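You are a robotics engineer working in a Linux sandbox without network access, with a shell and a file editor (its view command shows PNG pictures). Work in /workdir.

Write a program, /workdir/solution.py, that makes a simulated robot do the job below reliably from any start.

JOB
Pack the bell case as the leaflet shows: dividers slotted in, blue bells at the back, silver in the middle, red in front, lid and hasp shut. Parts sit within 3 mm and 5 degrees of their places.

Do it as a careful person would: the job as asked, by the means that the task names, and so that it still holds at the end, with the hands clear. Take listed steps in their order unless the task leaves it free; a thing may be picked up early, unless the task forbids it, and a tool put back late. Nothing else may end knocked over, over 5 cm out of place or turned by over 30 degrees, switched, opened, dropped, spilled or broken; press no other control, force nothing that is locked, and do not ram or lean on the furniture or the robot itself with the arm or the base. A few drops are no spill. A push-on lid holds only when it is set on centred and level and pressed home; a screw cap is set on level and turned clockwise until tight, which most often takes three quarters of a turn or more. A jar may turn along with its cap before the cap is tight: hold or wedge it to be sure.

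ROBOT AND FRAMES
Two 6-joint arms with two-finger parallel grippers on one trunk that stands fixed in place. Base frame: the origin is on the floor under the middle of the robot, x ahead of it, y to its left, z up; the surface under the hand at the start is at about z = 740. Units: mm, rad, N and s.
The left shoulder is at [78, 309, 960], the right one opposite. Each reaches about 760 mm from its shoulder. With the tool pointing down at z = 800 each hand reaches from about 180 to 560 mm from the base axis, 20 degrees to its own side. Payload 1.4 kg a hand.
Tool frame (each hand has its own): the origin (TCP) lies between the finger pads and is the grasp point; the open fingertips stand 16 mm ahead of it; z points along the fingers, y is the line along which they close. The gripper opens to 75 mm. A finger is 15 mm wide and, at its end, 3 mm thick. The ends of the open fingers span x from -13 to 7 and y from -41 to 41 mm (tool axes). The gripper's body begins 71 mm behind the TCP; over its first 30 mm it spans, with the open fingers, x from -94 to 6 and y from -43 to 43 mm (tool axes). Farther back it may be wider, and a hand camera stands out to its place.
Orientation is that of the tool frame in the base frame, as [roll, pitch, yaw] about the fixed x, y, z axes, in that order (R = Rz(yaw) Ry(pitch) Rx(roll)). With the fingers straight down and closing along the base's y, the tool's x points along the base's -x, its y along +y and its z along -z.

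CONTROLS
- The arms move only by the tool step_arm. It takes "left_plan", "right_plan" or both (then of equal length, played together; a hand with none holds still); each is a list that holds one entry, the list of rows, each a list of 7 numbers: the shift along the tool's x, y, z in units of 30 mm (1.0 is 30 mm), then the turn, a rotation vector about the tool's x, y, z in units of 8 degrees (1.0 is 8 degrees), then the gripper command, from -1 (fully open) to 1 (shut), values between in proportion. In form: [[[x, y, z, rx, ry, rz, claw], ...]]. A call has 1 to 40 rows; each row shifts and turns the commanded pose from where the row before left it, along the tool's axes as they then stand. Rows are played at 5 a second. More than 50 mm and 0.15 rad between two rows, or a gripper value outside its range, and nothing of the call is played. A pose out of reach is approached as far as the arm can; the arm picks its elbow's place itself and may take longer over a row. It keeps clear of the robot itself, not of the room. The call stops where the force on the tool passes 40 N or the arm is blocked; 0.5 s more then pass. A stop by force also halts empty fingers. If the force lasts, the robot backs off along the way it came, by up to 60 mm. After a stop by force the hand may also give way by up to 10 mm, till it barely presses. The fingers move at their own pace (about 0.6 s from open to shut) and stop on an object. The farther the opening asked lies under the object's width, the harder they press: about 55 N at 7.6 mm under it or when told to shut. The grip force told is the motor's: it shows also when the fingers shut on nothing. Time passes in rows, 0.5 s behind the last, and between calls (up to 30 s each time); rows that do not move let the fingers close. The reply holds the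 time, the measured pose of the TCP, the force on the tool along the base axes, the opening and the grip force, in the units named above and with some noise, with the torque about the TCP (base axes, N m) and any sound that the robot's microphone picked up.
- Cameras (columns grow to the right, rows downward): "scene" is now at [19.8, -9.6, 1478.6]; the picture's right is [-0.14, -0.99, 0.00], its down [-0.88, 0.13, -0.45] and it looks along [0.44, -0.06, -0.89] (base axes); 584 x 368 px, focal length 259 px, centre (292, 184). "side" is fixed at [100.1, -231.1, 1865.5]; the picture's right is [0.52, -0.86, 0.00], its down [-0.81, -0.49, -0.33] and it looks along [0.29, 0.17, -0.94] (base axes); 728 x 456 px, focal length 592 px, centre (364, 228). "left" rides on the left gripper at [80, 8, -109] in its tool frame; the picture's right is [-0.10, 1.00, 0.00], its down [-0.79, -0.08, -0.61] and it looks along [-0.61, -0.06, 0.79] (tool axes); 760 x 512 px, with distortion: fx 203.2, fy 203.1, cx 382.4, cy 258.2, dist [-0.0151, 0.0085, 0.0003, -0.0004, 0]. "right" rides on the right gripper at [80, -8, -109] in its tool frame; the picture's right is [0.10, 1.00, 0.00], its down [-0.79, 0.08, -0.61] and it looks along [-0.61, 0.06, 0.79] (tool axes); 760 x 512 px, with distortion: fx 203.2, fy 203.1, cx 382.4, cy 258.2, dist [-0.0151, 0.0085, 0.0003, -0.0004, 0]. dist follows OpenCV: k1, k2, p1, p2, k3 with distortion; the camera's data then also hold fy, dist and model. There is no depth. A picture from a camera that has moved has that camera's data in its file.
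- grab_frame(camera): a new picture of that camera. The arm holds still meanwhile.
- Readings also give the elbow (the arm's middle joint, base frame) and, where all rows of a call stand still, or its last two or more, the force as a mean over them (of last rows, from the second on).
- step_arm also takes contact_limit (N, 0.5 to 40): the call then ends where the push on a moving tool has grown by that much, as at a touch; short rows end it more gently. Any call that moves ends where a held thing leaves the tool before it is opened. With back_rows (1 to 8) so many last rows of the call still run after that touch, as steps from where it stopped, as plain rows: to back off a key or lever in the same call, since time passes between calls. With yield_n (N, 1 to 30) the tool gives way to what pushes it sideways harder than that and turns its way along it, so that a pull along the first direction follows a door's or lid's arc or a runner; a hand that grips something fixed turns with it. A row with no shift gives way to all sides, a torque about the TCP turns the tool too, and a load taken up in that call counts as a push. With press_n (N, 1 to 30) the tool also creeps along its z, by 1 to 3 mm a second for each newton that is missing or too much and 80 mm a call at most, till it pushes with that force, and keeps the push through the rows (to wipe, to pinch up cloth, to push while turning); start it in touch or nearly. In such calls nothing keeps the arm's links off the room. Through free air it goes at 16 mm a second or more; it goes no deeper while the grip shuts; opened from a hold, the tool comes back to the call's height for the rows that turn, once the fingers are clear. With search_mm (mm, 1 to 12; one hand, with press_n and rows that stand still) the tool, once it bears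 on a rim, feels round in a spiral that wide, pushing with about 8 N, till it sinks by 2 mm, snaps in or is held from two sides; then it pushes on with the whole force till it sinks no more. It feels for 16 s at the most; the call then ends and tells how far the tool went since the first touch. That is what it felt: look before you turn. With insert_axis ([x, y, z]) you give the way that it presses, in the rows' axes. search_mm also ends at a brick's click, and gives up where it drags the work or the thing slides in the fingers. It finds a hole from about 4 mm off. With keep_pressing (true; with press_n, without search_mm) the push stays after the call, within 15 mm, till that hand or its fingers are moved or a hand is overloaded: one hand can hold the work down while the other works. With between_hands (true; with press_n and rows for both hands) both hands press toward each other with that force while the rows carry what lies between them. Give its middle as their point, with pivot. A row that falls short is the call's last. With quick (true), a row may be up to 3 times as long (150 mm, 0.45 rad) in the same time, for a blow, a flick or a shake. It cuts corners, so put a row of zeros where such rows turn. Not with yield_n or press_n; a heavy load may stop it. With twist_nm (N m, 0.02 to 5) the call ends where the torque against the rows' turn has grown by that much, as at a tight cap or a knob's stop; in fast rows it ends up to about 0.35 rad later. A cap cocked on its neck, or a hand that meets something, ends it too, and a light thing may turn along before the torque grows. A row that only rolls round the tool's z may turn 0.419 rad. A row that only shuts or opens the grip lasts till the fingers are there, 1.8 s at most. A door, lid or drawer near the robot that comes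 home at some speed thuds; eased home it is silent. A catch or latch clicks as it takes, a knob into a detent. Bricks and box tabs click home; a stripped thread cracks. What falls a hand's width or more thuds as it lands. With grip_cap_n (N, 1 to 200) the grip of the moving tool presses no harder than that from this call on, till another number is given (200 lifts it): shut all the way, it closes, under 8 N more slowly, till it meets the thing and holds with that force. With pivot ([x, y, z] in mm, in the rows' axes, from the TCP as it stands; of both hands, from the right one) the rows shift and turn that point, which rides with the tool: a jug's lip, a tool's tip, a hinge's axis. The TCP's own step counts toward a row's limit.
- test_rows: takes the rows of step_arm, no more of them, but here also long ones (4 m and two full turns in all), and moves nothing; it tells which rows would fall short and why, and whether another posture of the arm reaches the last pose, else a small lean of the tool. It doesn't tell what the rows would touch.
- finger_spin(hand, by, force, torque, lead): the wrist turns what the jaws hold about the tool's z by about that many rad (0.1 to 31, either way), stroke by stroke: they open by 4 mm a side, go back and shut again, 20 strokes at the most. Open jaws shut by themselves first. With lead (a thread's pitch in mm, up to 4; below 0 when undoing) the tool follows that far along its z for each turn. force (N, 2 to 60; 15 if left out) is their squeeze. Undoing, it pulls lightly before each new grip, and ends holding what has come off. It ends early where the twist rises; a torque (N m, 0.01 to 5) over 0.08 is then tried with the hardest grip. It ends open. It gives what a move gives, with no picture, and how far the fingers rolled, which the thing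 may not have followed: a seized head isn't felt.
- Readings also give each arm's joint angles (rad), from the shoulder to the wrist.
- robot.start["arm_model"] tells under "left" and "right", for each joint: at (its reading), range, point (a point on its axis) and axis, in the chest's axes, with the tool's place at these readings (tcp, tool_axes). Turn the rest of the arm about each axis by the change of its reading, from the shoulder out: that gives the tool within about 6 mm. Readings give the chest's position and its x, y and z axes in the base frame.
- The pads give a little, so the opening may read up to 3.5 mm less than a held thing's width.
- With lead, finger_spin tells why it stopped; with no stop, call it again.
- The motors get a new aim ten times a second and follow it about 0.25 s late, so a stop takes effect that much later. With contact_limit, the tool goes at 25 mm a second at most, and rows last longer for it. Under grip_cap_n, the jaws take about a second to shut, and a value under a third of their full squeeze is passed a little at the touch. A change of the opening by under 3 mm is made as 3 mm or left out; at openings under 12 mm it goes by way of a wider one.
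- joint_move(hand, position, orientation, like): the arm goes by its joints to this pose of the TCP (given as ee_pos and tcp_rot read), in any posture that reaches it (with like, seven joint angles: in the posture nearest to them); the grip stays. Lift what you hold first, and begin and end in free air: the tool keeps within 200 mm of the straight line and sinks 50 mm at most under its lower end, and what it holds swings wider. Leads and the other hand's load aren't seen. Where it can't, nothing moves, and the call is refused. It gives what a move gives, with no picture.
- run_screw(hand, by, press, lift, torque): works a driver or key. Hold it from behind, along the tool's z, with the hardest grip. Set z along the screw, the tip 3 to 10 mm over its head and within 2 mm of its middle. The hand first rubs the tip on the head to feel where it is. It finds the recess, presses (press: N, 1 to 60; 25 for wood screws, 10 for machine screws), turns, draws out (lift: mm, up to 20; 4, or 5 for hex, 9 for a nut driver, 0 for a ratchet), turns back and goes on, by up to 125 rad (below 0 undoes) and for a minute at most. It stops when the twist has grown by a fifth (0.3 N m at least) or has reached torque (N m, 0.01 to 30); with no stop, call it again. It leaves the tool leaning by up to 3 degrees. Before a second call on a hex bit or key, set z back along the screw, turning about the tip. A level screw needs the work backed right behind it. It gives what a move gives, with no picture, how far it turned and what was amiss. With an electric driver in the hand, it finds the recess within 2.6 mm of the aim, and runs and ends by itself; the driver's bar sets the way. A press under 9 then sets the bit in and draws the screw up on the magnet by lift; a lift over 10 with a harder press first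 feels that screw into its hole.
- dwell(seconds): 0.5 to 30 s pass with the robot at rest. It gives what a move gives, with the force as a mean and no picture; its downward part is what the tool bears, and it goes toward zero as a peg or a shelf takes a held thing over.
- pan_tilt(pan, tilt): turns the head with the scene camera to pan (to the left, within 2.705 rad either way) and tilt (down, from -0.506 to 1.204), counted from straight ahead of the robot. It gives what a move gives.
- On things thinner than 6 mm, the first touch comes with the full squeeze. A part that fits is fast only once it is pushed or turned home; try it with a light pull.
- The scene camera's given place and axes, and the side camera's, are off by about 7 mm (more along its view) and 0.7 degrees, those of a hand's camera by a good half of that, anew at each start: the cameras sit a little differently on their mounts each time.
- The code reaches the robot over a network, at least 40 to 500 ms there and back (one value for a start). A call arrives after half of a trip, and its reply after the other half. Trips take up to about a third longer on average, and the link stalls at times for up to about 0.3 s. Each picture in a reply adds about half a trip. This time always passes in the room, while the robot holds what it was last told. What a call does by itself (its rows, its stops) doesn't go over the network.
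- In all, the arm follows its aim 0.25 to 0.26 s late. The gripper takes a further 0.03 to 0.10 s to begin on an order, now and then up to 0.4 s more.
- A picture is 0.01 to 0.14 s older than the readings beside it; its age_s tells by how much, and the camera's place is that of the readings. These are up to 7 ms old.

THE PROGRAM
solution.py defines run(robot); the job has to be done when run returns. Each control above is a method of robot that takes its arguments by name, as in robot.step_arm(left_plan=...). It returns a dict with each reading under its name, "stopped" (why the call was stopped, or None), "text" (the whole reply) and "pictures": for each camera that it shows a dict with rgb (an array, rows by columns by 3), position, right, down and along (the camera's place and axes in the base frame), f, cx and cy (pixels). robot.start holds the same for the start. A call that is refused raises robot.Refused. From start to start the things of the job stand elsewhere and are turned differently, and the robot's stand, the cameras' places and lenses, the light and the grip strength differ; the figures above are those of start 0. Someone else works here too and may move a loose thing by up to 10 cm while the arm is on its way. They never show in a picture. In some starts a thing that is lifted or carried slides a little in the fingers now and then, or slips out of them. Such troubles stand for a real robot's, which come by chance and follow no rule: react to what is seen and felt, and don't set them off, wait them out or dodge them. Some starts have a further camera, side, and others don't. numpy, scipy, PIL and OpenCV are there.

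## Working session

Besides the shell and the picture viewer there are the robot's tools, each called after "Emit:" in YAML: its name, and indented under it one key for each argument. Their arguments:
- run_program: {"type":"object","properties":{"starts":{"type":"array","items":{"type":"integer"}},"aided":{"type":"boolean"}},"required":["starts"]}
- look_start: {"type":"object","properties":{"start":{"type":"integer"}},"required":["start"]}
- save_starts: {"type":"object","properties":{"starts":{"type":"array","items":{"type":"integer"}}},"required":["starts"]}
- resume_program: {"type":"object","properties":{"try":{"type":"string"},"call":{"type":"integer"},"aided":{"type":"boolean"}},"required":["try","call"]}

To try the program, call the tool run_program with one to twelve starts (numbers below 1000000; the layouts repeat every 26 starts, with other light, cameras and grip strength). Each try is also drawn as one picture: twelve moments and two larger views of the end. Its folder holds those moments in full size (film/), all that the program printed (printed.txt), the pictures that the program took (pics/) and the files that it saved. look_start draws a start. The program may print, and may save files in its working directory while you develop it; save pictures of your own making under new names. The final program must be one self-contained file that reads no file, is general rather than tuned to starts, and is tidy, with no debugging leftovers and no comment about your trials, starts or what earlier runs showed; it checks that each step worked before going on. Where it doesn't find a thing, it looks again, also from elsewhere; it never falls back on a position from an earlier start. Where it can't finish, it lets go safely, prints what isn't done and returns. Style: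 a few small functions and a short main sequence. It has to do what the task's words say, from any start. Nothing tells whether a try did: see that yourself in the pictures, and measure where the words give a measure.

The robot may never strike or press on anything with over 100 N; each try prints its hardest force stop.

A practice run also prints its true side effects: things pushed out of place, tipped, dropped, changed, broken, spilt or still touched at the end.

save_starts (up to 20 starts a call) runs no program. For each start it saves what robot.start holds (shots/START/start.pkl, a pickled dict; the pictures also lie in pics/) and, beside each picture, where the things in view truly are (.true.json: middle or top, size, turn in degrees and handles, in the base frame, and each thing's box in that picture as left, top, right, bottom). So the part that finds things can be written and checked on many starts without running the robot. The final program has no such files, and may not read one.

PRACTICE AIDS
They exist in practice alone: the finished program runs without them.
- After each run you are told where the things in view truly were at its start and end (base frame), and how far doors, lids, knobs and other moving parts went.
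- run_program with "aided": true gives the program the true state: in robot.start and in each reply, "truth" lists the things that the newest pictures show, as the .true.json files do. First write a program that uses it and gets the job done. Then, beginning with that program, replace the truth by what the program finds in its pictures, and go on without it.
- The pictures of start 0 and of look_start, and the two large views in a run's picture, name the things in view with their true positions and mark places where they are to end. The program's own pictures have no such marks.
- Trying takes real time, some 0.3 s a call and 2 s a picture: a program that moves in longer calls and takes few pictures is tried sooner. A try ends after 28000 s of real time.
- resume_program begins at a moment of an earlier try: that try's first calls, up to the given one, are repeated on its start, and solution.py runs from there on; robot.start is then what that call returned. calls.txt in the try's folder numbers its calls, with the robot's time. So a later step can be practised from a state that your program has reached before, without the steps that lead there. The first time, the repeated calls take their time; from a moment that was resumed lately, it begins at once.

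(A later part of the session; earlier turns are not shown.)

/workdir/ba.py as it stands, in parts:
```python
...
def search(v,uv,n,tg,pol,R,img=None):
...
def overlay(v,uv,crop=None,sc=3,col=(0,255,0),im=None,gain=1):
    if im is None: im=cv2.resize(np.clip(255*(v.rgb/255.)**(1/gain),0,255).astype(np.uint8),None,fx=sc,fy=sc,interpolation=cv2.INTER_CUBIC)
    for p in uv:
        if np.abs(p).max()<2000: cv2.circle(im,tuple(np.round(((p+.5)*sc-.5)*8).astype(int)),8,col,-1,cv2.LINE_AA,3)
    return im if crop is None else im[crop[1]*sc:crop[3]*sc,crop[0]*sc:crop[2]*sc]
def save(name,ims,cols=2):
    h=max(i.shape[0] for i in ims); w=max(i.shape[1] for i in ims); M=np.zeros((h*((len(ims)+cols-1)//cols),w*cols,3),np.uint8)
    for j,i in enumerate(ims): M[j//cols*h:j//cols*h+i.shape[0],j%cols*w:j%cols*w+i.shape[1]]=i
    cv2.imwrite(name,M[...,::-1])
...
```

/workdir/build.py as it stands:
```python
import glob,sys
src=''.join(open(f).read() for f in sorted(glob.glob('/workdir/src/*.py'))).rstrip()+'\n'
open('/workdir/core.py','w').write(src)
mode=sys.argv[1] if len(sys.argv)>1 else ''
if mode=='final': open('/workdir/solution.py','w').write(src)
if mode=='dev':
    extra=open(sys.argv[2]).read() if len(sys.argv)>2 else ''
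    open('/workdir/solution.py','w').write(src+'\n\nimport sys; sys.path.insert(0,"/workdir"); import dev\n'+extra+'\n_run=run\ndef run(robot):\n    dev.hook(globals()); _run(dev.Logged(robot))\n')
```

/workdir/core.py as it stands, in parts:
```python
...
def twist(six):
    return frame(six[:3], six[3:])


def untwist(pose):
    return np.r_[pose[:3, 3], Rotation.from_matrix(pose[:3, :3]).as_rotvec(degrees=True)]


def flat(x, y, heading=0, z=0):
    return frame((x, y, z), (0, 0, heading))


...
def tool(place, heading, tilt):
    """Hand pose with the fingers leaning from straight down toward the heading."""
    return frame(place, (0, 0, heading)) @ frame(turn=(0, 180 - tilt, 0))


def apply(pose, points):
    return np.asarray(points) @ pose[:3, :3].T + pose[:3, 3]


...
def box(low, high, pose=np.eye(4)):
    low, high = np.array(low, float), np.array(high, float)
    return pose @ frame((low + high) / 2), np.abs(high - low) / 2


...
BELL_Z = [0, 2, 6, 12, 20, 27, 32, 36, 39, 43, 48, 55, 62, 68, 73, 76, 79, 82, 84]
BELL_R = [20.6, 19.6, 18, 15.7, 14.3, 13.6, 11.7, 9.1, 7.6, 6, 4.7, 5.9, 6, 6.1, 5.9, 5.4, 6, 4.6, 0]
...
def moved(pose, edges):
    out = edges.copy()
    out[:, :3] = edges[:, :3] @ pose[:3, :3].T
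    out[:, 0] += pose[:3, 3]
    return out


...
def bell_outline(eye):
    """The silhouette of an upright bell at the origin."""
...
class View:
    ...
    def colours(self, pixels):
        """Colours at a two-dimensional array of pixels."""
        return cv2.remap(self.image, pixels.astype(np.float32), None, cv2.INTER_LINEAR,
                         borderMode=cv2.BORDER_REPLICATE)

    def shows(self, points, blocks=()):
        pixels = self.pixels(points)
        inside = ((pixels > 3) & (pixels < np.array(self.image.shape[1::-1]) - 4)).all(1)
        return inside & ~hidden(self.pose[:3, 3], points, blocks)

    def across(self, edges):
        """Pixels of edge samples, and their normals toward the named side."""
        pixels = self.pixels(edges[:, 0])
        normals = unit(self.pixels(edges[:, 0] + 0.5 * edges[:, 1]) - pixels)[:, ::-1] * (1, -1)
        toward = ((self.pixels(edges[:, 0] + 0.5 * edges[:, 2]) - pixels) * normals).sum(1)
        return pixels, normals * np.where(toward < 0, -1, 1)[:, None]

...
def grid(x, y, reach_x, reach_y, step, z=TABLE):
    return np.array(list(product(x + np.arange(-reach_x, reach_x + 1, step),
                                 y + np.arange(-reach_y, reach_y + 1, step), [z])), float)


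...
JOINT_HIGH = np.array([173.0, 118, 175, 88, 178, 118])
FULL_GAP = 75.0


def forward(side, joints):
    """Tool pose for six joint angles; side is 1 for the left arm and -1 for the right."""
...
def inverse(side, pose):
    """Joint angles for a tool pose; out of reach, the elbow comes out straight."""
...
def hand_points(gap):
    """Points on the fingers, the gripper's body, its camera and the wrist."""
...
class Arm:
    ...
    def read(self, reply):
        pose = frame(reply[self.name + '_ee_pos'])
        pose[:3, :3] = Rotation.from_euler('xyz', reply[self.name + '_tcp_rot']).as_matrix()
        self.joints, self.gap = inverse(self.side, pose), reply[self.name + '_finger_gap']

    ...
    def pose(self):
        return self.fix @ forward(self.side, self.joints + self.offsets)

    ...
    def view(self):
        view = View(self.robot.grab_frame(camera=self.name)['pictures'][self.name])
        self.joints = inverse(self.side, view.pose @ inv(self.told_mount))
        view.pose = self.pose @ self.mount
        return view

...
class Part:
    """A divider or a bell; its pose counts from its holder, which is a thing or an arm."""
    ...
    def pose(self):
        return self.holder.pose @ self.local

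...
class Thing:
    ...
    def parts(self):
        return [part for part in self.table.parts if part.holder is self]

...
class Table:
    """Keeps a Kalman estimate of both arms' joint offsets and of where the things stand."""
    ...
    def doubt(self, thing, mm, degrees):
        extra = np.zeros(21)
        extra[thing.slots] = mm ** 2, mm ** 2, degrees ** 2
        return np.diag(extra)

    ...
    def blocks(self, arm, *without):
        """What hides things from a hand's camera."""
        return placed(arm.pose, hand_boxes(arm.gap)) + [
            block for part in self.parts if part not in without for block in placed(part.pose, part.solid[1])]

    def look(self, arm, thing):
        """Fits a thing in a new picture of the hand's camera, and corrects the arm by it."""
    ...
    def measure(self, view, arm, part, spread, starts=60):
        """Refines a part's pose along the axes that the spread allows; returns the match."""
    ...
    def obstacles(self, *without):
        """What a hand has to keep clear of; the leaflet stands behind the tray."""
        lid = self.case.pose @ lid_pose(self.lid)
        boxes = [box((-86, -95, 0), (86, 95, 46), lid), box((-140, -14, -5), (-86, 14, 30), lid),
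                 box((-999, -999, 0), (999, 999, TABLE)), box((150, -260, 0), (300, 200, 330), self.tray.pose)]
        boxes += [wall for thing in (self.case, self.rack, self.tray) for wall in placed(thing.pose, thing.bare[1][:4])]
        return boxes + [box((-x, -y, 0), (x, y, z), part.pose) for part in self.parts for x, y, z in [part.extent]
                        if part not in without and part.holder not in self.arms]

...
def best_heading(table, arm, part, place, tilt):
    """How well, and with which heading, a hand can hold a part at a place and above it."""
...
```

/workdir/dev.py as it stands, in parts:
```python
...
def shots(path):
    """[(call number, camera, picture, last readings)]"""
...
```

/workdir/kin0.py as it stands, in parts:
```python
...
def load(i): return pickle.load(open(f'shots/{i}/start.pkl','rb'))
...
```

View /workdir/v/a.png

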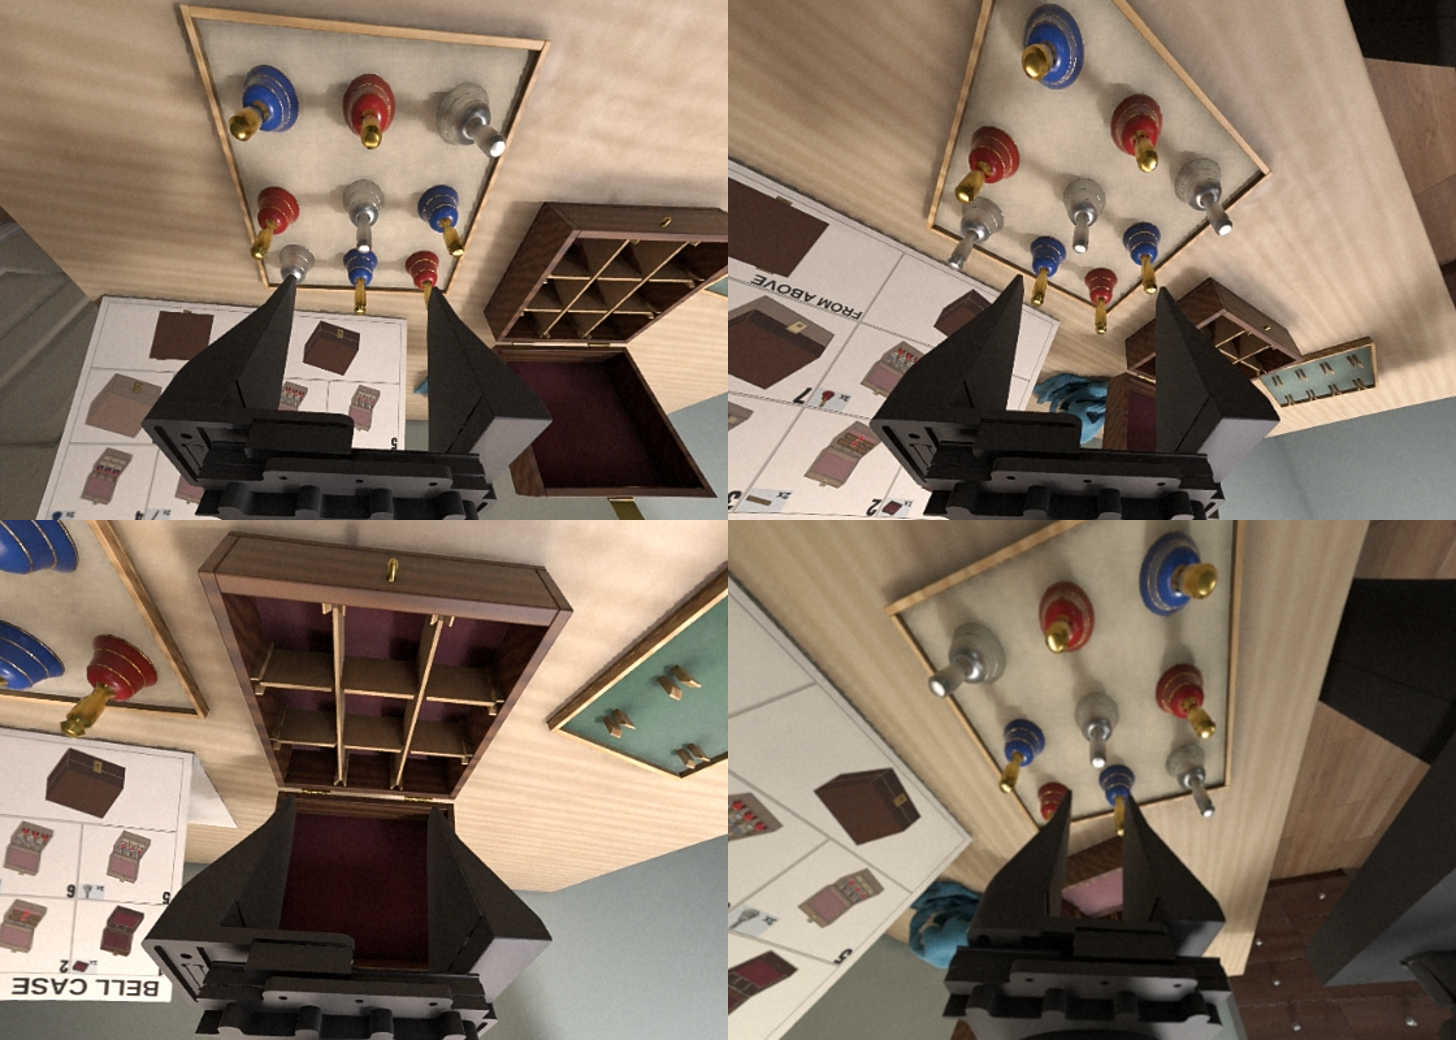

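```bash
cd /workdir && python3 - <<'E'
import pickle,numpy as np,collections,re
from core import *
import matplotlib; matplotlib.use('Agg'); import matplotlib.pyplot as plt
D=pickle.load(open('runs/011_start0/reach.pkl','rb'))
P=hand_points(75)
fig,ax=plt.subplots(1,2,figsize=(16,7))
for s,T,t in D:
    bad='would meet' in t
    Q=apply(T,P); q=Q[Q[:,0].argmin()]
    c='r' if bad and 'no clear' in t else 'm' if bad else 'g'
    ax[0].plot(q[1]*s,q[0],c+'o',ms=4); ax[1].plot(q[2],q[0],c+'o',ms=4)
ax[0].grid(); ax[1].grid(); plt.savefig('v/a.png',dpi=80)
E
```

```text
Traceback (most recent call last):
  File "<stdin>", line 3, in <module>
ModuleNotFoundError: No module named 'matplotlib'
```

View /workdir/v/a.png

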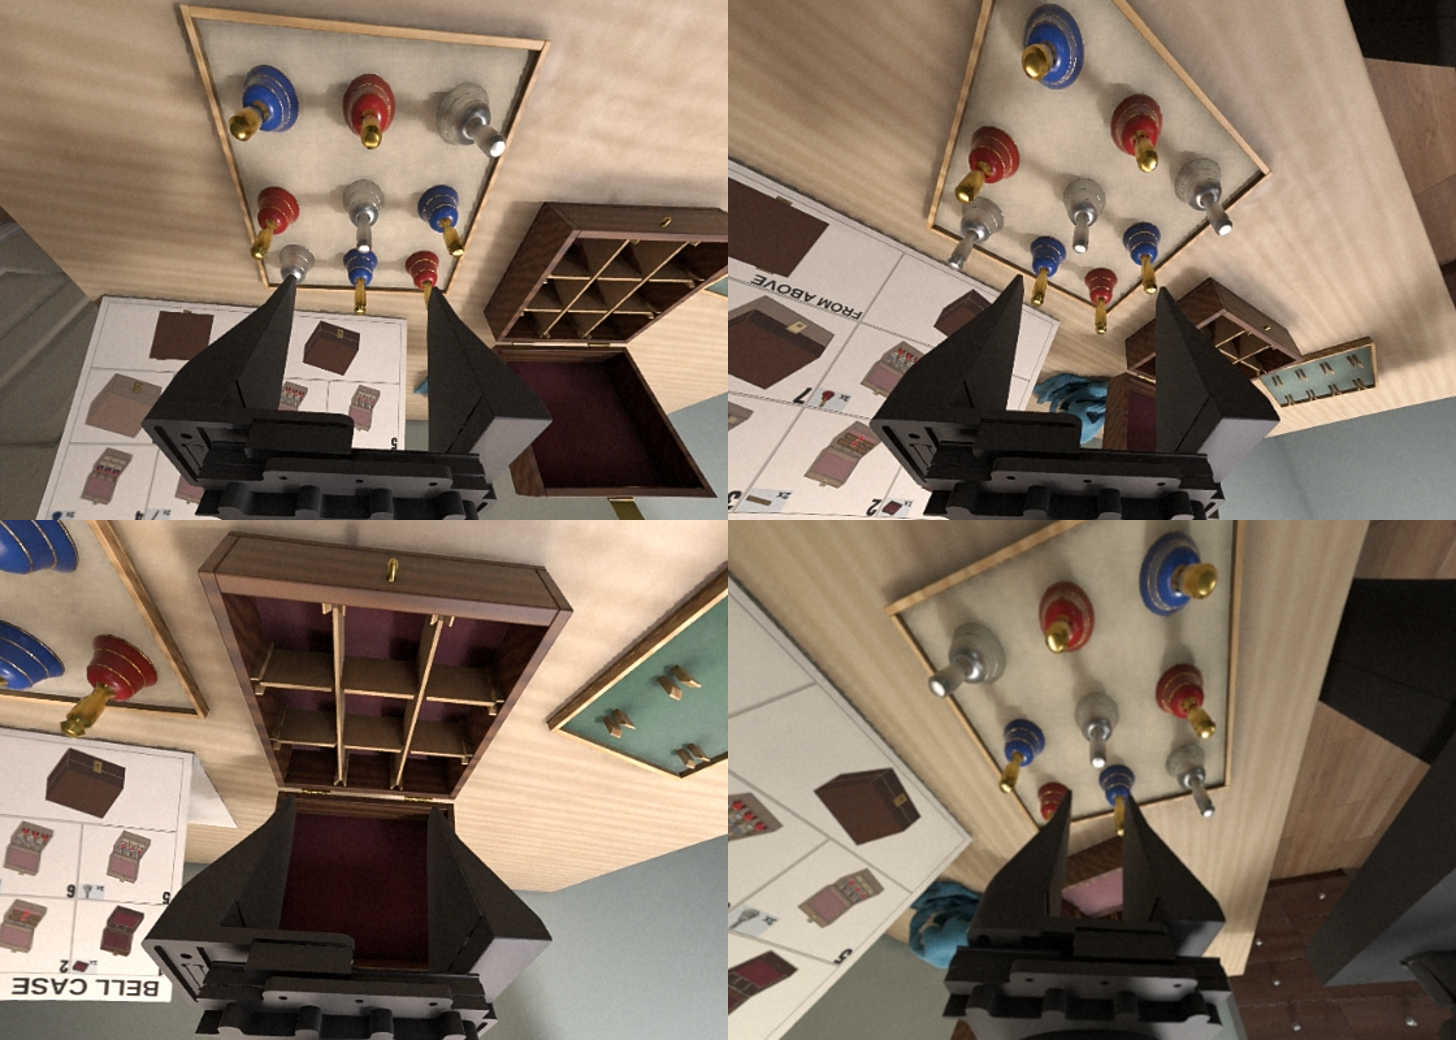

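```bash
cd /workdir && python3 - <<'E'
import pickle,numpy as np,collections,re
from core import *
D=pickle.load(open('runs/011_start0/reach.pkl','rb'))
P=hand_points(75)
Q=np.array([apply(T,P) for s,T,t in D]); bad=np.array(['would meet' in t for s,T,t in D]); path=np.array(['another posture' in t for s,T,t in D])
print(bad.sum(),path.sum())
res=[]
for X in range(100,240,5):
  for Y in (200,300,350,400,450,600):
    for Z in range(800,1100,10):
      c=((Q[...,0]<X)&(np.abs(Q[...,1])<Y)&(Q[...,2]<Z)).any(1)
      res.append(((c&~bad).sum()+3*(~c&bad).sum(),(c&~bad).sum(),(~c&bad).sum(),X,Y,Z))
res.sort(); print(res[:12])
_,_,_,X,Y,Z=res[0]
c=((Q[...,0]<X)&(np.abs(Q[...,1])<Y)&(Q[...,2]<Z)).any(1)
for i in np.where(c!=bad)[0]:
    q=Q[i]; print(bad[i],path[i],D[i][0],D[i][1][:3,3].round(),q[q[:,0].argmin()].round(),q[q[:,2].argmin()].round(),inverse(D[i][0],D[i][1]).round(),D[i][2][80:110])
E
```

```text
79 27
[(np.int64(39), np.int64(36), np.int64(1), 165, 350, 920), (np.int64(39), np.int64(36), np.int64(1), 165, 400, 920), (np.int64(39), np.int64(36), np.int64(1), 165, 450, 920), (np.int64(39), np.int64(36), np.int64(1), 165, 600, 920), (np.int64(39), np.int64(39), np.int64(0), 170, 300, 920), (np.int64(39), np.int64(39), np.int64(0), 170, 350, 920), (np.int64(39), np.int64(39), np.int64(0), 170, 400, 920), (np.int64(39), np.int64(39), np.int64(0), 170, 450, 920), (np.int64(39), np.int64(39), np.int64(0), 170, 600, 920), (np.int64(40), np.int64(28), np.int64(4), 170, 300, 900), (np.int64(40), np.int64(28), np.int64(4), 170, 350, 900), (np.int64(40), np.int64(28), np.int64(4), 170, 400, 900)]
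False False 1 [263. -71. 794.] [139.   4. 868.] [291. -41. 777.] [62. 37. 99. 27. 95. 17.] 
False False 1 [ 311. -139.  888.] [ 150. -158.  889.] [305. -98. 872.] [ 70.  57.  46.  76. 135.  88.] 
False False 1 [244. -75. 881.] [  87. -103.  912.] [249. -35. 864.] [ 71.  27.  96.  44. 122.  66.] 
False False 1 [303. -71. 901.] [ 144.   -7. 1011.] [157. -12. 864.] [ 65.  12. 129. -16. 116.  17.] 
False False 1 [309. 112. 917.] [147. 108. 905.] [308. 153. 902.] [ 54.  -5. 132.  28. 135.  56.] 
False False 1 [266.  67. 797.] [152.  84. 911.] [278. 106. 781.] [ 46.  30. 111.  39.  90.  21.] 
False False 1 [286. 151. 917.] [135. 209. 900.] [154. 197. 900.] [ 34. -35. 156.   7.  91.   1.] 
False False 1 [ 260. -121.  851.] [113. -81. 907.] [280. -85. 834.] [ 67.  37.  86.  37. 106.  37.] 
False False 1 [293. 119. 894.] [133. 129. 917.] [293. 160. 878.] [ 49.  -6. 133.  30. 121.  50.] 
False False 1 [265.  96. 884.] [129. 184. 889.] [298. 120. 868.] [ 45. -19. 152.   3.  90.   0.] 
False False 1 [248. -29. 862.] [118.  65. 887.] [281.  -5. 845.] [ 63.   9. 128.   7.  99.  12.] 
False False 1 [256.  39. 812.] [119.  53. 898.] [267.  78. 796.] [ 53.  21. 120.  29.  97.  33.] 
False False 1 [308. 166. 808.] [159. 172. 871.] [319. 205. 791.] [ 30.   7. 141.  10.  96.  14.] 
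False False 1 [284.  39. 903.] [125.  68. 889.] [149.   5. 888.] [ 65.   3. 128.  22. 135.  55.] 
False False 1 [254.   2. 817.] [102.   3. 872.] [264.  42. 800.] [ 61.  20. 121.  22. 109.  45.] 
False False 1 [190. 145. 909.] [123. 163. 951.] [230. 150. 892.] [ 42. -31. 145.  41.  73. -32.] 
False False 1 [238.  88. 833.] [134. 210. 862.] [276. 104. 817.] [ 47.  -7. 153.   0.  82. -12.] 
False False -1 [ 256. -226.  833.] [ 117. -263.  907.] [ 237. -191.  816.] [ 20. -11. 149.  24.  88.  -7.] 
False False -1 [289. -57. 913.] [129. -82. 900.] [283. -16. 899.] [ 57. -11. 141.   5. 118.  25.] 
False False -1 [286. 116. 847.] [129. 115. 886.] [281. 156. 831.] [ 66.  38.  87.  36. 115.  50.] 
True True -1 [ 327. -157.  792.] [ 165. -166.  777.] [ 188. -169.  776.] [ 44.  13. 156. -26. 128.  39.] short by 93.0 mm and 0.227 rad
False False -1 [318.  12. 864.] [160.  29. 897.] [334.  49. 847.] [ 58.  27.  98.  45. 123.  73.] 
False False -1 [229.  27. 864.] [142. -99. 917.] [192.  44. 847.] [ 62.  13. 119.  22.  88.  -5.] 
False False -1 [ 249. -127.  928.] [ 135. -240. 1052.] [ 191. -276.  904.] [ 32. -40. 157.  12.  70. -15.] 
False False -1 [258. 107. 862.] [100.  82. 888.] [248. 147. 846.] [ 70.  29.  99.  27. 117.  43.] 
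False False -1 [ 227. -194.  807.] [ 104. -235.  904.] [ 202. -162.  790.] [ 33.   1. 146.  25.  90.  -0.] 
False False -1 [241.   0. 884.] [ 83.  -8. 923.] [234.  40. 868.] [ 65.   9. 119.  31. 114.  46.] 
False False -1 [203. -79. 896.] [ 127. -215. 1027.] [ 196. -218.  880.] [ 47. -32. 159.   4.  69. -17.] 
False False -1 [ 256. -203.  830.] [ 136. -308.  862.] [ 226. -176.  814.] [ 18. -19. 160.  10.  71. -30.] 
False False -1 [297. 139. 811.] [147.  91. 850.] [280. 176. 794.] [ 65.  43.  87.  24. 108.  32.] 
False False -1 [199. -34. 897.] [  94. -140.  961.] [165. -12. 880.] [ 63.  -1. 125.  34.  92.   5.] 
False False -1 [196. -42. 888.] [129. -77. 916.] [157. -28. 873.] [ 52. -20. 155.  -2.  67. -20.] 
False False -1 [ 267. -121.  823.] [ 134. -143.  912.] [268. -81. 806.] [ 39.  11. 130.  31.  98.  43.] 
False False -1 [ 173. -125.  928.] [  41. -135. 1022.] [177. -85. 912.] [ 53. -13. 127.  62.  99.  63.] 
False False -1 [278. -72. 846.] [132. -68. 918.] [288. -32. 829.] [ 48.  13. 121.  37. 107.  61.] 
False False -1 [ 302. -165.  791.] [ 152. -172.  853.] [ 292. -126.  773.] [ 30.   9. 144.   5.  96.  14.] 
False False -1 [205.  32. 928.] [ 44.  41. 915.] [224.  69. 913.] [ 82.  24.  94.  71. 140. 101.] 
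```

```bash
cd /workdir && cat > t4.py <<'E'
import pickle,numpy as np,collections,re
from core import *
from scipy.optimize import differential_evolution
D=pickle.load(open('runs/011_start0/reach.pkl','rb'))
# mirror all to the left; include the path from the park pose
def mir(s,T): M=np.diag([1,s,1,1.]); return M@T@M
start=tool((240,480,960),0,0)
goals=[mir(s,T) for s,T,t in D]; bad=np.array(['would meet' in t for s,T,t in D])
short=np.array([float(re.search(r'short by ([\d.]+)',t).group(1)) if b else 0 for (s,T,t),b in zip(D,bad)])
def lerp(T,u):
    w=untwist(inv(start)@T); return start@twist(w*u)
# boundary poses
B=[lerp(T,1-sh/norm(T[:3,3]-start[:3,3])) for T,sh,b in zip(goals,short,bad) if b]
np.set_printoptions(suppress=True,linewidth=200,precision=0)
rows=[]
for T in B:
    j=inverse(1,T); rows.append([*T[:3,3],*apply(T,(-44,0,-166.3)),*apply(T,(80,8,-109)),*apply(T,(-44,0,-86)),*j])
R=np.array(rows); print(R[np.argsort(R[:,7])][::2])
E
python3 t4.py
```

```text
[[ 200. -145.  842.  156. -122. 1006.   93.  -80.  892.  193. -141.  938.   77.   35.   92.   31.  114.   45.]
 [ 258.  -33.  815.  221.   -5.  980.  159.   43.  868.  254.  -29.  911.   62.   21.  122.    9.  103.   26.]
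 [ 297.   89.  830.  236.   69.  989.  170.   65.  870.  282.   82.  925.   53.   12.  131.   22.  124.   61.]
 [ 284.  -10.  856.  211.   50.  999.  178.   73.  869.  259.   14.  946.   59.    7.  139.  -13.  106.   19.]
 [ 222.  -19.  821.  221.    1.  992.  191.   91.  893.  228.  -27.  917.   62.   20.  120.   19.   85.   -6.]
 [ 215.   77.  815.  235.   53.  984.  166.  151.  917.  239.   48.  904.   55.   17.  124.   34.   90.    4.]
 [ 202.  180.  848.  229.  149. 1015.  155.  248.  956.  230.  148.  935.   42.   -2.  138.   43.   90.   -8.]
 [ 218.  272.  895.  253.  272. 1064.  132.  278. 1000.  257.  273.  984.    8.  -15.  137.   56.   91.    9.]
 [ 219.  286.  947.  209.  285. 1118.  109.  292. 1026.  234.  285. 1042.    6.  -33.  135.   60.   92.    6.]
 [ 211.  247.  861.  243.  229. 1029.  143.  299.  967.  245.  227.  949.   21.  -11.  142.   46.   89.  -10.]
 [ 231.  199.  822.  198.  244.  985.  162.  305.  869.  225.  208.  918.   22.  -24.  165.   10.   73.  -27.]
 [ 251.  276.  891.  249.  283. 1063.  149.  308.  973.  270.  275.  985.    5.  -20.  141.   44.   86.   -5.]
 [ 239.  317.  895.  252.  315. 1067.  141.  310.  988.  267.  319.  988.   -5.  -18.  138.   49.   92.    3.]
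 [ 230.  312.  882.  262.  313. 1052.  142.  314.  985.  268.  314.  971.   -4.  -13.  138.   51.   90.   -0.]
 [ 200.  240.  869.  223.  216. 1038.  155.  316.  972.  225.  211.  958.   27.  -16.  143.   49.   87.  -25.]
 [ 246.  287.  918.  229.  301. 1089.  136.  319.  991.  257.  291. 1014.   -0.  -29.  140.   48.   83.   -8.]
 [ 217.  270.  940.  206.  295. 1110.  116.  324. 1011.  231.  277. 1035.    2.  -34.  138.   58.   77.  -15.]
 [ 225.  294.  939.  216.  305. 1111.  119.  325. 1017.  240.  296. 1035.   -2.  -32.  136.   58.   83.  -10.]
 [ 219.  305.  944.  209.  312. 1115.  110.  327. 1022.  234.  307. 1039.   -5.  -33.  136.   60.   85.  -10.]
 [ 216.  280.  912.  221.  294. 1083.  122.  329.  996.  238.  281. 1006.    2.  -28.  140.   55.   81.  -15.]
 [ 223.  334.  916.  238.  332. 1088.  125.  330. 1010.  252.  336. 1009.  -10.  -22.  136.   56.   90.   -4.]
 [ 225.  309.  928.  224.  315. 1100.  121.  330. 1012.  245.  310. 1022.   -5.  -28.  137.   57.   85.  -10.]
 [ 213.  288.  893.  238.  284. 1063.  131.  331.  992.  246.  279.  984.    5.  -20.  140.   54.   87.  -15.]
 [ 219.  289.  908.  220.  300. 1079.  121.  332.  990.  239.  289. 1002.    0.  -29.  142.   53.   82.  -15.]
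 [ 232.  324.  925.  228.  324. 1097.  125.  333. 1008.  250.  324. 1020.   -8.  -27.  137.   54.   87.   -8.]
 [ 236.  330.  933.  216.  328. 1104.  122.  334. 1005.  246.  329. 1029.  -10.  -32.  138.   52.   87.   -8.]
 [ 223.  314.  931.  213.  323. 1102.  115.  339. 1008.  238.  317. 1026.   -9.  -32.  138.   56.   83.  -14.]
 [ 232.  302.  929.  195.  318. 1096.  115.  340.  987.  231.  307. 1025.   -8.  -40.  144.   50.   78.  -18.]
 [ 236.  334.  859.  255.  334. 1030.  141.  342.  955.  267.  334.  950.  -10.  -12.  143.   41.   89.  -10.]
 [ 223.  321.  905.  226.  323. 1077.  121.  343.  991.  245.  320.  999.   -8.  -26.  141.   52.   86.  -15.]
 [ 232.  335.  920.  215.  335. 1091.  119.  344.  994.  243.  335. 1016.  -13.  -31.  141.   51.   85.  -12.]
 [ 238.  312.  877.  219.  321. 1048.  128.  345.  949.  247.  313.  973.   -8.  -28.  149.   39.   81.  -18.]
 [ 212.  276.  888.  197.  306. 1056.  116.  346.  953.  222.  284.  983.   -3.  -36.  150.   47.   73.  -27.]
 [ 242.  329.  870.  221.  333. 1041.  128.  347.  941.  251.  329.  967.  -11.  -27.  151.   35.   83.  -15.]
 [ 225.  344.  904.  221.  343. 1076.  117.  349.  987.  243.  344.  999.  -15.  -27.  142.   50.   87.  -13.]
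 [ 237.  311.  883.  211.  323. 1053.  126.  350.  950.  242.  312.  980.   -8.  -32.  150.   40.   79.  -21.]
 [ 295.  282.  824.  243.  317.  984.  186.  352.  864.  284.  293.  919.   -5.  -13.  159.    4.   69.  -27.]
 [ 224.  347.  906.  208.  347. 1077.  111.  356.  980.  235.  347. 1002.  -18.  -32.  144.   48.   84.  -17.]
 [ 219.  298.  915.  165.  331. 1075.  106.  361.  955.  207.  309. 1011.  -17.  -48.  151.   50.   65.  -34.]
 [ 194.  302.  869.  163.  374. 1022.  120.  412.  897.  190.  328.  961.  -36.  -26.  154.   58.   49.  -86.]]
```

```bash
cd /workdir && cat > t4.py <<'E'
import pickle,numpy as np,collections,re
from core import *
from scipy.optimize import differential_evolution
D=pickle.load(open('runs/011_start0/reach.pkl','rb'))
def mir(s,T): M=np.diag([1,s,1,1.]); return M@T@M
start=tool((240,480,960),0,0)
goals=[mir(s,T) for s,T,t in D]; bad=np.array(['would meet' in t for s,T,t in D]); nc=np.array(['no clear' in t for s,T,t in D])
P=hand_points(75)
def lerp(T,u):
    w=untwist(inv(start)@T); return start@twist(w*u)
Q=np.array([[apply(lerp(T,u),P) for u in np.linspace(0,1,25)] for T in goals])
rb=np.hypot(Q[...,0]-60,Q[...,1]-300); rt=np.hypot(Q[...,0],Q[...,1])
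def marg(p):
    r1,zl,zh,X,Z,r2,X2,Z2=p
    a=np.maximum(rb-r1,np.maximum(zl-Q[...,2],Q[...,2]-zh)); b=np.maximum(Q[...,0]-X,Q[...,2]-Z); c=rt-r2; d=np.maximum(Q[...,0]-X2,Q[...,2]-Z2)
    return np.minimum(np.minimum(a,d),np.minimum(b,c)).min((1,2))
def cost(p):
    m=marg(p); return np.where(bad,1/(1+np.exp(-m/3)),1/(1+np.exp(m/3))).sum()
r=differential_evolution(cost,[(10,120),(700,950),(950,1100),(100,350),(740,830),(20,160),(0,200),(800,1000)],seed=1,maxiter=60,popsize=10)
np.set_printoptions(suppress=True,linewidth=200,precision=0)
print(r.x,r.fun); m=marg(r.x)
for i in np.where((m<0)!=bad)[0]: print(bad[i],nc[i],m[i].round(),goals[i][:3,3],apply(goals[i],(80,8,-109)),inverse(1,goals[i]))
E
python3 t4.py
```

```text
[ 46. 865. 996. 190. 795.  38. 144. 853.] 10.02689682579758
False False -10.0 [203.  79. 896.] [173. 211. 901.] [ 47. -32. 159.   4.  69. -17.]
False False -8.0 [196.  42. 888.] [185. 177. 895.] [ 52. -20. 155.  -2.  67. -20.]
```

```bash
cd /workdir && python3 - <<'E'
import re
p='src/40_arm.py'; s=open(p).read()
s=s.replace("FULL_GAP = 75.0\n","""FULL_GAP = 75.0
BODY = [box((-200, -600, 0), (185, 600, 790)), box((-200, -600, 0), (140, 600, 850)), box((-40, -40, 0), (40, 40, 1500)),
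        box((18, 258, 0), (102, 342, 995)), box((18, -342, 0), (102, -258, 995))]
""")
open(p,'w').write(s)
p='src/50_table.py'; s=open(p).read()
s=s.replace("        return boxes + [box((-x","        return boxes + BODY + [box((-x")
open(p,'w').write(s)
E
python3 build.py
cat > lay.py <<'E'
import json,pickle,numpy as np,core
from core import *
class Fake:
    def __init__(s,n): s.start=pickle.load(open(f'/workdir/shots/{n}/start.pkl','rb'))
def truth(n):
    import glob
    out={}
    for f in sorted(glob.glob(f'/workdir/shots/{n}/pics/*.true.json')):
        for t in json.load(open(f))['things']: out[(t['name'],tuple(t['centre']))]=t
    return list(out.values())
def layout(n):
    T=truth(n); tb=Table(Fake(n))
    def g(name): return next(t for t in T if t['name']==name)
    c=g('bell case'); h=(c['yaw']+90+180)%360-180; tb.state[tb.case.slots]=[*apply(flat(*c['centre'][:2],h),(4,0,0))[:2],h]
    c=g('divider tray'); tb.state[tb.rack.slots]=[*c['centre'][:2],(c['yaw']+180)%180-90]
    c=g('souvenir bell tray'); tb.state[tb.tray.slots]=[*c['centre'][:2],(c['yaw']+45)%90-45]
    for t in T:
        if t['name'].endswith('souvenir bell'):
            q=apply(inv(tb.tray.pose),t['centre']); tb.parts.append(Part(t['name'].split()[0],tb.tray,flat(q[0],q[1],0,6)))
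    return tb
E
cat > t4.py <<'E'
from lay import *
import time
np.set_printoptions(suppress=True,linewidth=200,precision=0)
for n in range(26):
    try: tb=layout(n)
    except StopIteration: print(n,'no truth'); continue
    t0=time.time()
    bells=list(tb.parts); b=Part('red',tb.case,np.eye(4)); tb.parts=[]
    def m(arm,place): return max(best_heading(tb,arm,b,place,t)[0] for t in (20,30,40))
    cells=[tb.case.pose@flat(x,y,0,8.2) for x in (52.5,0,-52.5) for y in (58.5,0,-58.5)]
    spots=[tb.tray.pose@flat(x,y,0,6) for x in (75,0,-75) for y in (75,0,-75)]
    f=lambda a,L:''.join('#' if v>10 else '+' if v>5 else '.' for v in [m(a,p) for p in L])
    print(n,tb.state[12:15],tb.state[18:21],len(bells),'cells R',f(tb.right,cells),'L',f(tb.left,cells),'tray R',f(tb.right,spots),'L',f(tb.left,spots),flush=True)
E
time python3 t4.py
```

```text
0 [447.  59.   4.] [ 388. -226.    3.] 9 cells R ######### L ######### tray R ######### L #..##.##.
1 no truth
2 no truth
3 no truth
4 no truth
5 no truth
6 [454.  33.  -8.] [ 435. -240.    0.] 9 cells R ######### L ######### tray R ######### L ...#..##.
7 no truth
8 [465.  28.  -9.] [ 444. -222.    1.] 9 cells R ######### L ######### tray R ######### L ...#..##.
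9 no truth
10 [458.  17.   8.] [ 435. -290.    0.] 9 cells R ######### L ######### tray R ######### L ......#..
11 no truth
12 no truth
13 no truth
14 no truth
15 no truth
16 [459.  63.  23.] [ 385. -240.    0.] 9 cells R ######### L ######### tray R ######### L #..#..##.
17 no truth
18 no truth
19 no truth
20 no truth
21 no truth
22 no truth
23 no truth
24 no truth
25 no truth
real	0m19.185s
user	0m19.231s
sys	0m0.128s
```

```bash
cd /workdir && ls shots/1/pics; python3 -c "
from lay import *
for n in (1,2,3): print([t['name'] for t in truth(n)])"
```

```text
000_left.json
000_left.png
000_left.true.json
000_right.json
000_right.png
000_right.true.json
000_scene.json
000_scene.png
000_scene.true.json
000_side.json
000_side.png
000_side.true.json
['bell case', 'long divider', 'short divider', 'long divider', 'short divider', 'blue souvenir bell', 'blue souvenir bell', 'blue souvenir bell', 'silver souvenir bell', 'silver souvenir bell', 'silver souvenir bell', 'red souvenir bell', 'red souvenir bell', 'red souvenir bell', 'brass hasp', 'souvenir bell tray']
['bell case', 'long divider', 'short divider', 'long divider', 'short divider', 'blue souvenir bell', 'blue souvenir bell', 'blue souvenir bell', 'silver souvenir bell', 'silver souvenir bell', 'silver souvenir bell', 'red souvenir bell', 'red souvenir bell', 'red souvenir bell', 'souvenir bell tray', 'brass hasp']
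['bell case', 'long divider', 'short divider', 'long divider', 'short divider', 'blue souvenir bell', 'blue souvenir bell', 'blue souvenir bell', 'silver souvenir bell', 'silver souvenir bell', 'silver souvenir bell', 'red souvenir bell', 'red souvenir bell', 'red souvenir bell', 'brass hasp', 'bell case lid']
```

```bash
cd /workdir && python3 - <<'E'
s=open('lay.py').read()
a=s.index("    c=g('divider tray')"); b=s.index("    for t in T:\n        if t['name'].endswith")
s=s[:a]+"""    D=[t for t in T if t['name'].endswith(' divider')]; tb.state[tb.rack.slots]=[*np.mean([t['centre'] for t in D],0)[:2],(D[0]['yaw']+180)%180-90]
    B=[t for t in T if t['name'].endswith('souvenir bell')]; tb.state[tb.tray.slots]=[*np.mean([t['centre'] for t in B],0)[:2],(np.median([(t['yaw']+45)%90 for t in B])-45)]
"""+s[b:]
open('lay.py','w').write(s)
E
time python3 t4.py
```

```text
0 [447.  59.   4.] [ 389. -227.    3.] 9 cells R ######### L ######### tray R ######### L #..#+.##.
1 [387. 168.   1.] [ 335. -137.   -5.] 9 cells R .######## L ######### tray R ######### L ##+######
2 [434. -28.   7.] [ 384. -289.    2.] 9 cells R ##+###### L ##+###### tray R ######### L ...#..#..
3 [434. 126. -21.] [ 385. -141.    0.] 9 cells R .##+##### L ######### tray R ######### L ##.######
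4 [507. 170.   7.] [ 436. -113.   -4.] 9 cells R .....#.## L ######### tray R ######### L ##.######
5 [481. 142.  11.] [ 438. -124.    4.] 9 cells R ....##### L ##+###### tray R ######### L ##.##.###
6 [454.  33.  -8.] [ 435. -240.    0.] 9 cells R ######### L ######### tray R ######### L ...#..##.
7 [404. 127.  -4.] [ 335. -140.    0.] 9 cells R .#+###### L ######### tray R ######### L ##+######
8 [465.  28.  -9.] [ 443. -221.    1.] 9 cells R ######### L ######### tray R ######### L ...#..##.
9 [427. 152.   1.] [ 385. -140.    0.] 9 cells R .+#.##### L ######### tray R ######### L ##.######
10 [458.  17.   8.] [ 435. -290.    0.] 9 cells R ######### L ######### tray R ######### L ......#..
11 [459.  48. -21.] [ 392. -238.    1.] 9 cells R +######## L ######### tray R ######### L #..#..##.
12 [510. 140.  14.] [ 435. -140.    0.] 9 cells R .....#### L ##+###### tray R ######### L #..##.###
13 [481.  63.  -1.] [ 435. -241.    0.] 9 cells R .######## L ######### tray R ######### L ...#..##.
14 [445. -26. -16.] [ 392. -286.    5.] 9 cells R ######### L ######### tray R ######### L ...#..#..
15 [430. 119.   5.] [ 381. -128.    0.] 9 cells R .######## L ######### tray R ######### L ##.######
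16 [459.  63.  23.] [ 385. -241.    0.] 9 cells R ######### L ######### tray R ######### L #..#..##.
17 [451. 153.   0.] [ 444. -138.   -3.] 9 cells R ..#.##### L ######### tray R ######### L #..##.###
18 [480.  94.  13.] [ 434. -182.   -2.] 9 cells R .+####### L ######### tray R ######### L #..##.##.
19 [462. 164.  -4.] [ 438. -139.    0.] 9 cells R ..#.##.## L ######### tray R ######### L #..##.###
20 [412. -10. -20.] [ 385. -290.    0.] 9 cells R ######### L ######### tray R ######### L ...#..#..
21 [352. 119.   1.] [ 345. -170.    1.] 9 cells R ######### L ######### tray R ######### L ##.######
22 [416. -24.  -3.] [ 385. -290.    0.] 9 cells R ######### L ######### tray R ######### L ...#..#..
23 [407.  74.  11.] [ 343. -194.    0.] 9 cells R ######### L ######### tray R ######### L ##.##.###
24 [400. 191. -24.] [346. -77.   1.] 9 cells R .+#.##.## L ######### tray R ######### L #########
25 [441.  84.   1.] [ 394. -232.    1.] 9 cells R +######## L ######### tray R ######### L #..#..##.
real	1m39.446s
user	1m39.510s
sys	0m0.116s
```

```bash
cd /workdir && cat >> src/30_vision.py <<'E'
def search_bells(view, stand, reach, blocks):
    """Likely places of upright bells, best first; stand(x, y) is the pose of a bell that stands there."""
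    light = view.image.mean(2, keepdims=True) + 40
    dx, dy = (cv2.Sobel(view.image, cv2.CV_32F, *order) / 4 / light for order in ((1, 0), (0, 1)))
    xx, xy, yy = (dx * dx).sum(2), (dx * dy).sum(2), (dy * dy).sum(2)
    grain = np.dstack([xx - yy, 2 * xy]) / (xx + yy + 0.1 ** 2)[..., None]
    shifts, found = grid(0, 0, 9, 9, 1.5, 0), []
    for x, y, _ in grid(0, 0, reach, reach, 20):
        pose = stand(x, y)
        if not view.shows(apply(pose, [(0, 0, 10), (0, 0, 50)]), blocks).all():
            continue
        edges = moved(pose, bell_outline(apply(inv(pose), view.pose[:3, 3])))
        u, v = view.across(edges)[1].T
        pixels = view.pixels(edges[:, 0] + shifts[:, None] @ pose[:3, :3].T)
        scores = (cv2.remap(grain, np.float32(pixels), None, cv2.INTER_LINEAR) * np.c_[u * u - v * v, 2 * u * v]).sum(2)
        found.append((scores.mean(1).max(), *shifts[scores.mean(1).argmax(), :2] + (x, y)))
    best = []
    for score, *place in sorted(found, reverse=True):
        if all(np.hypot(place[0] - x, place[1] - y) > 36 for _, x, y in best):
            best.append((score, *place))
    return best


def bell_colour(view, pose):
    """The colour of the skirt on the side that faces the camera."""
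    eye = apply(inv(pose), view.pose[:3, 3])
    angles = np.arctan2(eye[1], eye[0]) + np.linspace(-1, 1, 9)
    points = [(r * np.cos(a), r * np.sin(a), z) for z, r in zip(BELL_Z[2:7], BELL_R[2:7]) for a in angles]
    red, green, blue = np.log(np.median(view.colours(view.pixels(apply(pose, [points])))[0], 0) + 8)
    return 'red' if red - green > 0.6 else 'blue' if blue - red > 0.45 else 'silver'


E
python3 build.py; cat > t4.py <<'E'
from core import *
import dev,json,glob,time
np.set_printoptions(suppress=True,linewidth=200,precision=2)
class R:
    def __init__(s,st,p): s.start=st; s.p=p
    def grab_frame(s,camera): return {'pictures':{camera:s.p}}
import lay
for n in (3,12,14,21,24,10):
    d=f'runs/005_start{n}'; L=dev.read(d); S=dev.shots(d)
    tb0=lay.layout(n)
    for i,c,p,last in S[-5:]:
        r=R(L[0][2],p); tb=Table(r); arm=tb.right; arm.read(last); tb.state[:]=tb0.state; tb.cov+=tb.doubt(tb.tray,9,2)
        try: view=tb.look(arm,tb.tray)
        except Trouble as e: print(e); continue
        t0=time.time()
        def stand(x,y): return tb.tray.pose@flat(x,y,0,6*(max(abs(x),abs(y))<120))
        F=search_bells(view,stand,180,tb.blocks(arm)); t1=time.time()-t0
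        out=[]
        for sc,x,y in F[:12]:
            q=min(tb0.parts,key=lambda b:norm(b.local[:2,3]-(x,y))); e=norm(q.local[:2,3]-(x,y))
            b=Part('red',tb.tray,flat(x,y,0,6*(max(abs(x),abs(y))<120))); m=tb.measure(view,arm,b,(1.5,1.5,0,0,0,0))
            col=bell_colour(view,b.pose)
            out.append('%s%s%.0f/%.0f'%(col[0] if e<8 else '*','' if e>8 or col==q.kind else '!',100*sc,100*m))
        print(n,i,'%.1fs'%t1,' '.join(out))
E
python3 t4.py
```

```text
3 36 0.4s r83/64 *75/69 s!74/59 s!68/51 s66/51 s55/39 *32/34 *31/16 *26/3 *25/28 *19/25 *19/17
3 38 0.4s r78/59 r76/70 b76/57 s!72/59 s66/52 *23/24 *21/16 *21/14 *20/15 *20/23 *19/21 *18/19
3 40 0.4s s!79/75 s!70/63 r65/72 s58/34 s55/36 s52/30 r38/34 *22/16 *18/33 *14/16 *14/15 *12/0
3 42 0.4s s!78/64 r78/61 s59/41 s!58/57 s48/37 r32/39 *19/19 *19/17 *17/28 *15/14 *15/8 *13/5
3 44 0.5s s!77/64 s!72/68 s!71/58 s!66/58 s65/44 s64/55 *45/54 s44/33 *28/17 *28/17 *26/11 *25/12
12 36 0.4s r82/59 *69/65 b69/55 s!65/56 s62/50 s54/43 *45/38 *31/19 *30/30 *26/34 *24/15 *19/27
12 38 0.4s r83/70 r80/76 s!80/78 b70/61 s63/46 *28/33 *27/16 *27/29 *24/4 *22/25 *22/21 *20/24
12 40 0.4s s!82/76 b73/70 s61/43 s59/38 s53/36 r52/41 *24/20 *20/13 *12/22 r11/17 *11/13 *11/18
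12 42 0.4s b76/69 r76/71 s55/42 s!52/41 r40/39 s39/31 *22/16 *19/19 *18/2 *18/14 *17/10 *17/13
12 44 0.5s r76/69 s!73/76 s!71/66 s71/55 s!71/68 s68/62 s53/44 *35/5 *28/18 *25/22 *24/20 *24/15
14 36 0.4s r80/80 s!79/76 s!77/83 s74/64 s!72/73 s62/55 *30/33 *29/19 *27/31 *26/51 *23/31 *16/20
14 38 0.4s r84/84 s!79/81 r77/82 s!74/79 s71/67 *31/52 *25/26 *19/52 *19/15 *18/19 *17/11 *16/16
14 40 0.4s s!81/82 s!72/70 s65/51 r62/48 s55/52 s52/34 r50/46 *27/20 *19/14 *16/18 *13/17 *13/21
14 42 0.4s r77/77 s!77/76 s72/68 s!65/67 s59/46 r49/54 *19/21 *19/58 *18/20 *17/26 *15/17 *14/19
14 44 0.5s s!77/84 s!76/73 s75/62 r73/71 s72/74 s!69/74 s54/48 *29/27 *23/16 *23/4 *21/22 *20/18
21 36 0.4s r81/76 b78/65 s!74/73 s!69/60 s69/55 s56/47 *31/31 *23/2 *22/13 *21/28 *19/34 *17/19
21 38 0.5s r84/77 r81/78 s!77/72 b76/78 s71/56 s39/36 *22/20 *22/29 *21/24 *21/17 *19/22 *16/24
21 40 0.4s s!84/79 s!68/70 s65/46 s56/45 r53/81 r50/38 s44/32 *21/11 *21/31 *18/29 *17/12 *14/16
21 42 0.4s b75/73 r74/71 s62/50 s!61/39 r48/42 s39/45 *23/27 *20/17 *16/16 *15/17 *15/19 *14/19
21 44 0.5s s!76/82 r74/65 s!74/67 s!72/66 s68/65 s61/53 s54/50 s!48/83 r41/81 *30/31 *26/13 *25/17
the tray is not where it was
the tray is not where it was
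24 24 0.3s *44/41 s38/33 *31/58 *25/28 *18/21 *17/15 *17/21 *15/11 *12/8 *12/14 *12/10 *11/9
the tray is not where it was
24 28 0.4s *59/36 s!53/40 *42/40 *42/26 s!41/31 *40/29 *38/32 *38/36 *29/27 *23/24 *23/23 *22/16
10 36 0.5s r82/78 s!78/80 s!75/65 b72/63 s66/49 s60/40 s!47/77 r41/74 s33/52 *28/29 *27/25 *24/23
10 38 0.5s r84/74 r80/74 b78/70 s!77/76 s61/47 r34/36 *30/10 s25/26 *24/17 *20/18 *17/23 *17/12
10 40 0.4s s!82/77 r69/73 s62/41 b57/57 s53/35 s49/32 r43/36 *26/29 *25/15 *23/3 *21/19 *20/14
10 42 0.4s r74/66 s!73/66 s50/38 *34/27 b31/42 *26/16 *24/19 *19/18 *18/20 *17/11 *16/18 *15/12
10 44 0.5s s!73/66 s!69/62 r66/49 s58/41 s56/32 r49/63 s47/41 s!41/67 *32/23 *29/3 *29/21 *26/25
```

```bash
cd /workdir && cat > t4.py <<'E'
from core import *
import dev,json,glob,time
np.set_printoptions(suppress=True,linewidth=200,precision=2)
class R:
    def __init__(s,st,p): s.start=st; s.p=p
    def grab_frame(s,camera): return {'pictures':{camera:s.p}}
import lay
def chroma(view,pose):
    eye = apply(inv(pose), view.pose[:3, 3])
    angles = np.arctan2(eye[1], eye[0]) + np.linspace(-1, 1, 9)
    points = [(r * np.cos(a), r * np.sin(a), z) for z, r in zip(BELL_Z[2:7], BELL_R[2:7]) for a in angles]
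    red, green, blue = np.log(np.median(view.colours(view.pixels(apply(pose, [points])))[0], 0) + 8)
    return red-green,blue-red
C={}
for n in (3,12,14,21,10):
    d=f'runs/005_start{n}'; L=dev.read(d); S=dev.shots(d)
    tb0=lay.layout(n)
    for i,c,p,last in S[-5:]:
        r=R(L[0][2],p); tb=Table(r); arm=tb.right; arm.read(last); tb.state[:]=tb0.state; tb.cov+=tb.doubt(tb.tray,9,2)
        view=tb.look(arm,tb.tray)
        def stand(x,y): return tb.tray.pose@flat(x,y,0,6*(max(abs(x),abs(y))<120))
        F=search_bells(view,stand,180,tb.blocks(arm))
        for sc,x,y in F[:12]:
            q=min(tb0.parts,key=lambda b:norm(b.local[:2,3]-(x,y))); e=norm(q.local[:2,3]-(x,y))
            if e<8 and sc>.35: C.setdefault(q.kind,[]).append(chroma(view,stand(x,y)))
            elif sc>.35: print(n,i,round(sc,2),x,y,q.kind,q.local[:2,3],chroma(view,stand(x,y)))
for k,v in C.items(): print(k,np.percentile(v,[0,10,50,90,100],axis=0).T)
E
python3 t4.py
```

```text
3 36 0.75 9.0 78.5 blue [ 0.44 76.11] (np.float32(-0.028184414), np.float32(0.20866299))
3 44 0.45 71.0 69.0 red [75.44 76.11] (np.float32(0.589098), np.float32(-0.91585374))
12 36 0.69 9.0 78.5 blue [ 0. 75.] (np.float32(-0.0007302761), np.float32(0.2587409))
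12 36 0.45 129.0 140.0 red [75. 75.] (np.float32(0.13737774), np.float32(-0.34861517))
red [[ 0.39  0.48  0.72  0.92  0.98]
 [-1.17 -1.12 -0.96 -0.75 -0.65]]
blue [[-0.23 -0.17 -0.09 -0.    0.11]
 [ 0.03  0.18  0.33  0.52  0.62]]
silver [[ 0.03  0.05  0.07  0.14  0.15]
 [-0.33 -0.32 -0.25 -0.2  -0.18]]
```

```bash
cd /workdir && cat > t4.py <<'E'
from core import *
import dev,json,glob,time,ba,lay
np.set_printoptions(suppress=True,linewidth=200,precision=1)
class R:
    def __init__(s,st,p): s.start=st; s.p=p
    def grab_frame(s,camera): return {'pictures':{camera:s.p}}
ims=[]
for n in (3,12):
    d=f'runs/005_start{n}'; L=dev.read(d); S=dev.shots(d)
    tb0=lay.layout(n)
    for i,c,p,last in (S[-5],S[-1]):
        r=R(L[0][2],p); tb=Table(r); arm=tb.right; arm.read(last); tb.state[:]=tb0.state; tb.cov+=tb.doubt(tb.tray,9,2)
        view=tb.look(arm,tb.tray)
        def stand(x,y): return tb.tray.pose@flat(x,y,0,6*(max(abs(x),abs(y))<120))
        F=search_bells(view,stand,180,tb.blocks(arm))
        class V: rgb=p['rgb']
        im=ba.overlay(V,view.pixels(apply(tb.tray.pose,tb.tray.bare[0][:,0])),None,2,(0,255,0),None,1.2)
        for sc,x,y in F[:12]:
            if sc>.35:
                T=stand(x,y); im=ba.overlay(V,view.pixels(apply(T,bell_outline(apply(inv(T),view.pose[:3,3]))[:,0])),None,2,(0,255,255),im,1.2)
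        print(np.array([f[1:] for f in F if f[0]>.35]).T)
        ims.append(im[0:600,360:1160])
ba.save('v/a.png',ims,2)
E
python3 t4.py
```

```text
[[  7.5   9.  -69.  -74.    7.5 -69. ]
 [-77.   78.5 -77.   -9.    1.5  78.5]]
[[-78.5  75.5 -75.5   1.5   0.  -74.   71.   75.5]
 [ -9.    0.  -74.  -75.5   0.   75.5  69.  -75.5]]
[[  7.5   9.  -71.  -69.    7.5 -69.  129. ]
 [-77.   78.5 -75.5   0.    0.   77.  140. ]]
[[-75.5  75.5 -75.5   0.    0.  -75.5  75.5]
 [  1.5   0.  -75.5   0.  -75.5  75.5 -75.5]]
```

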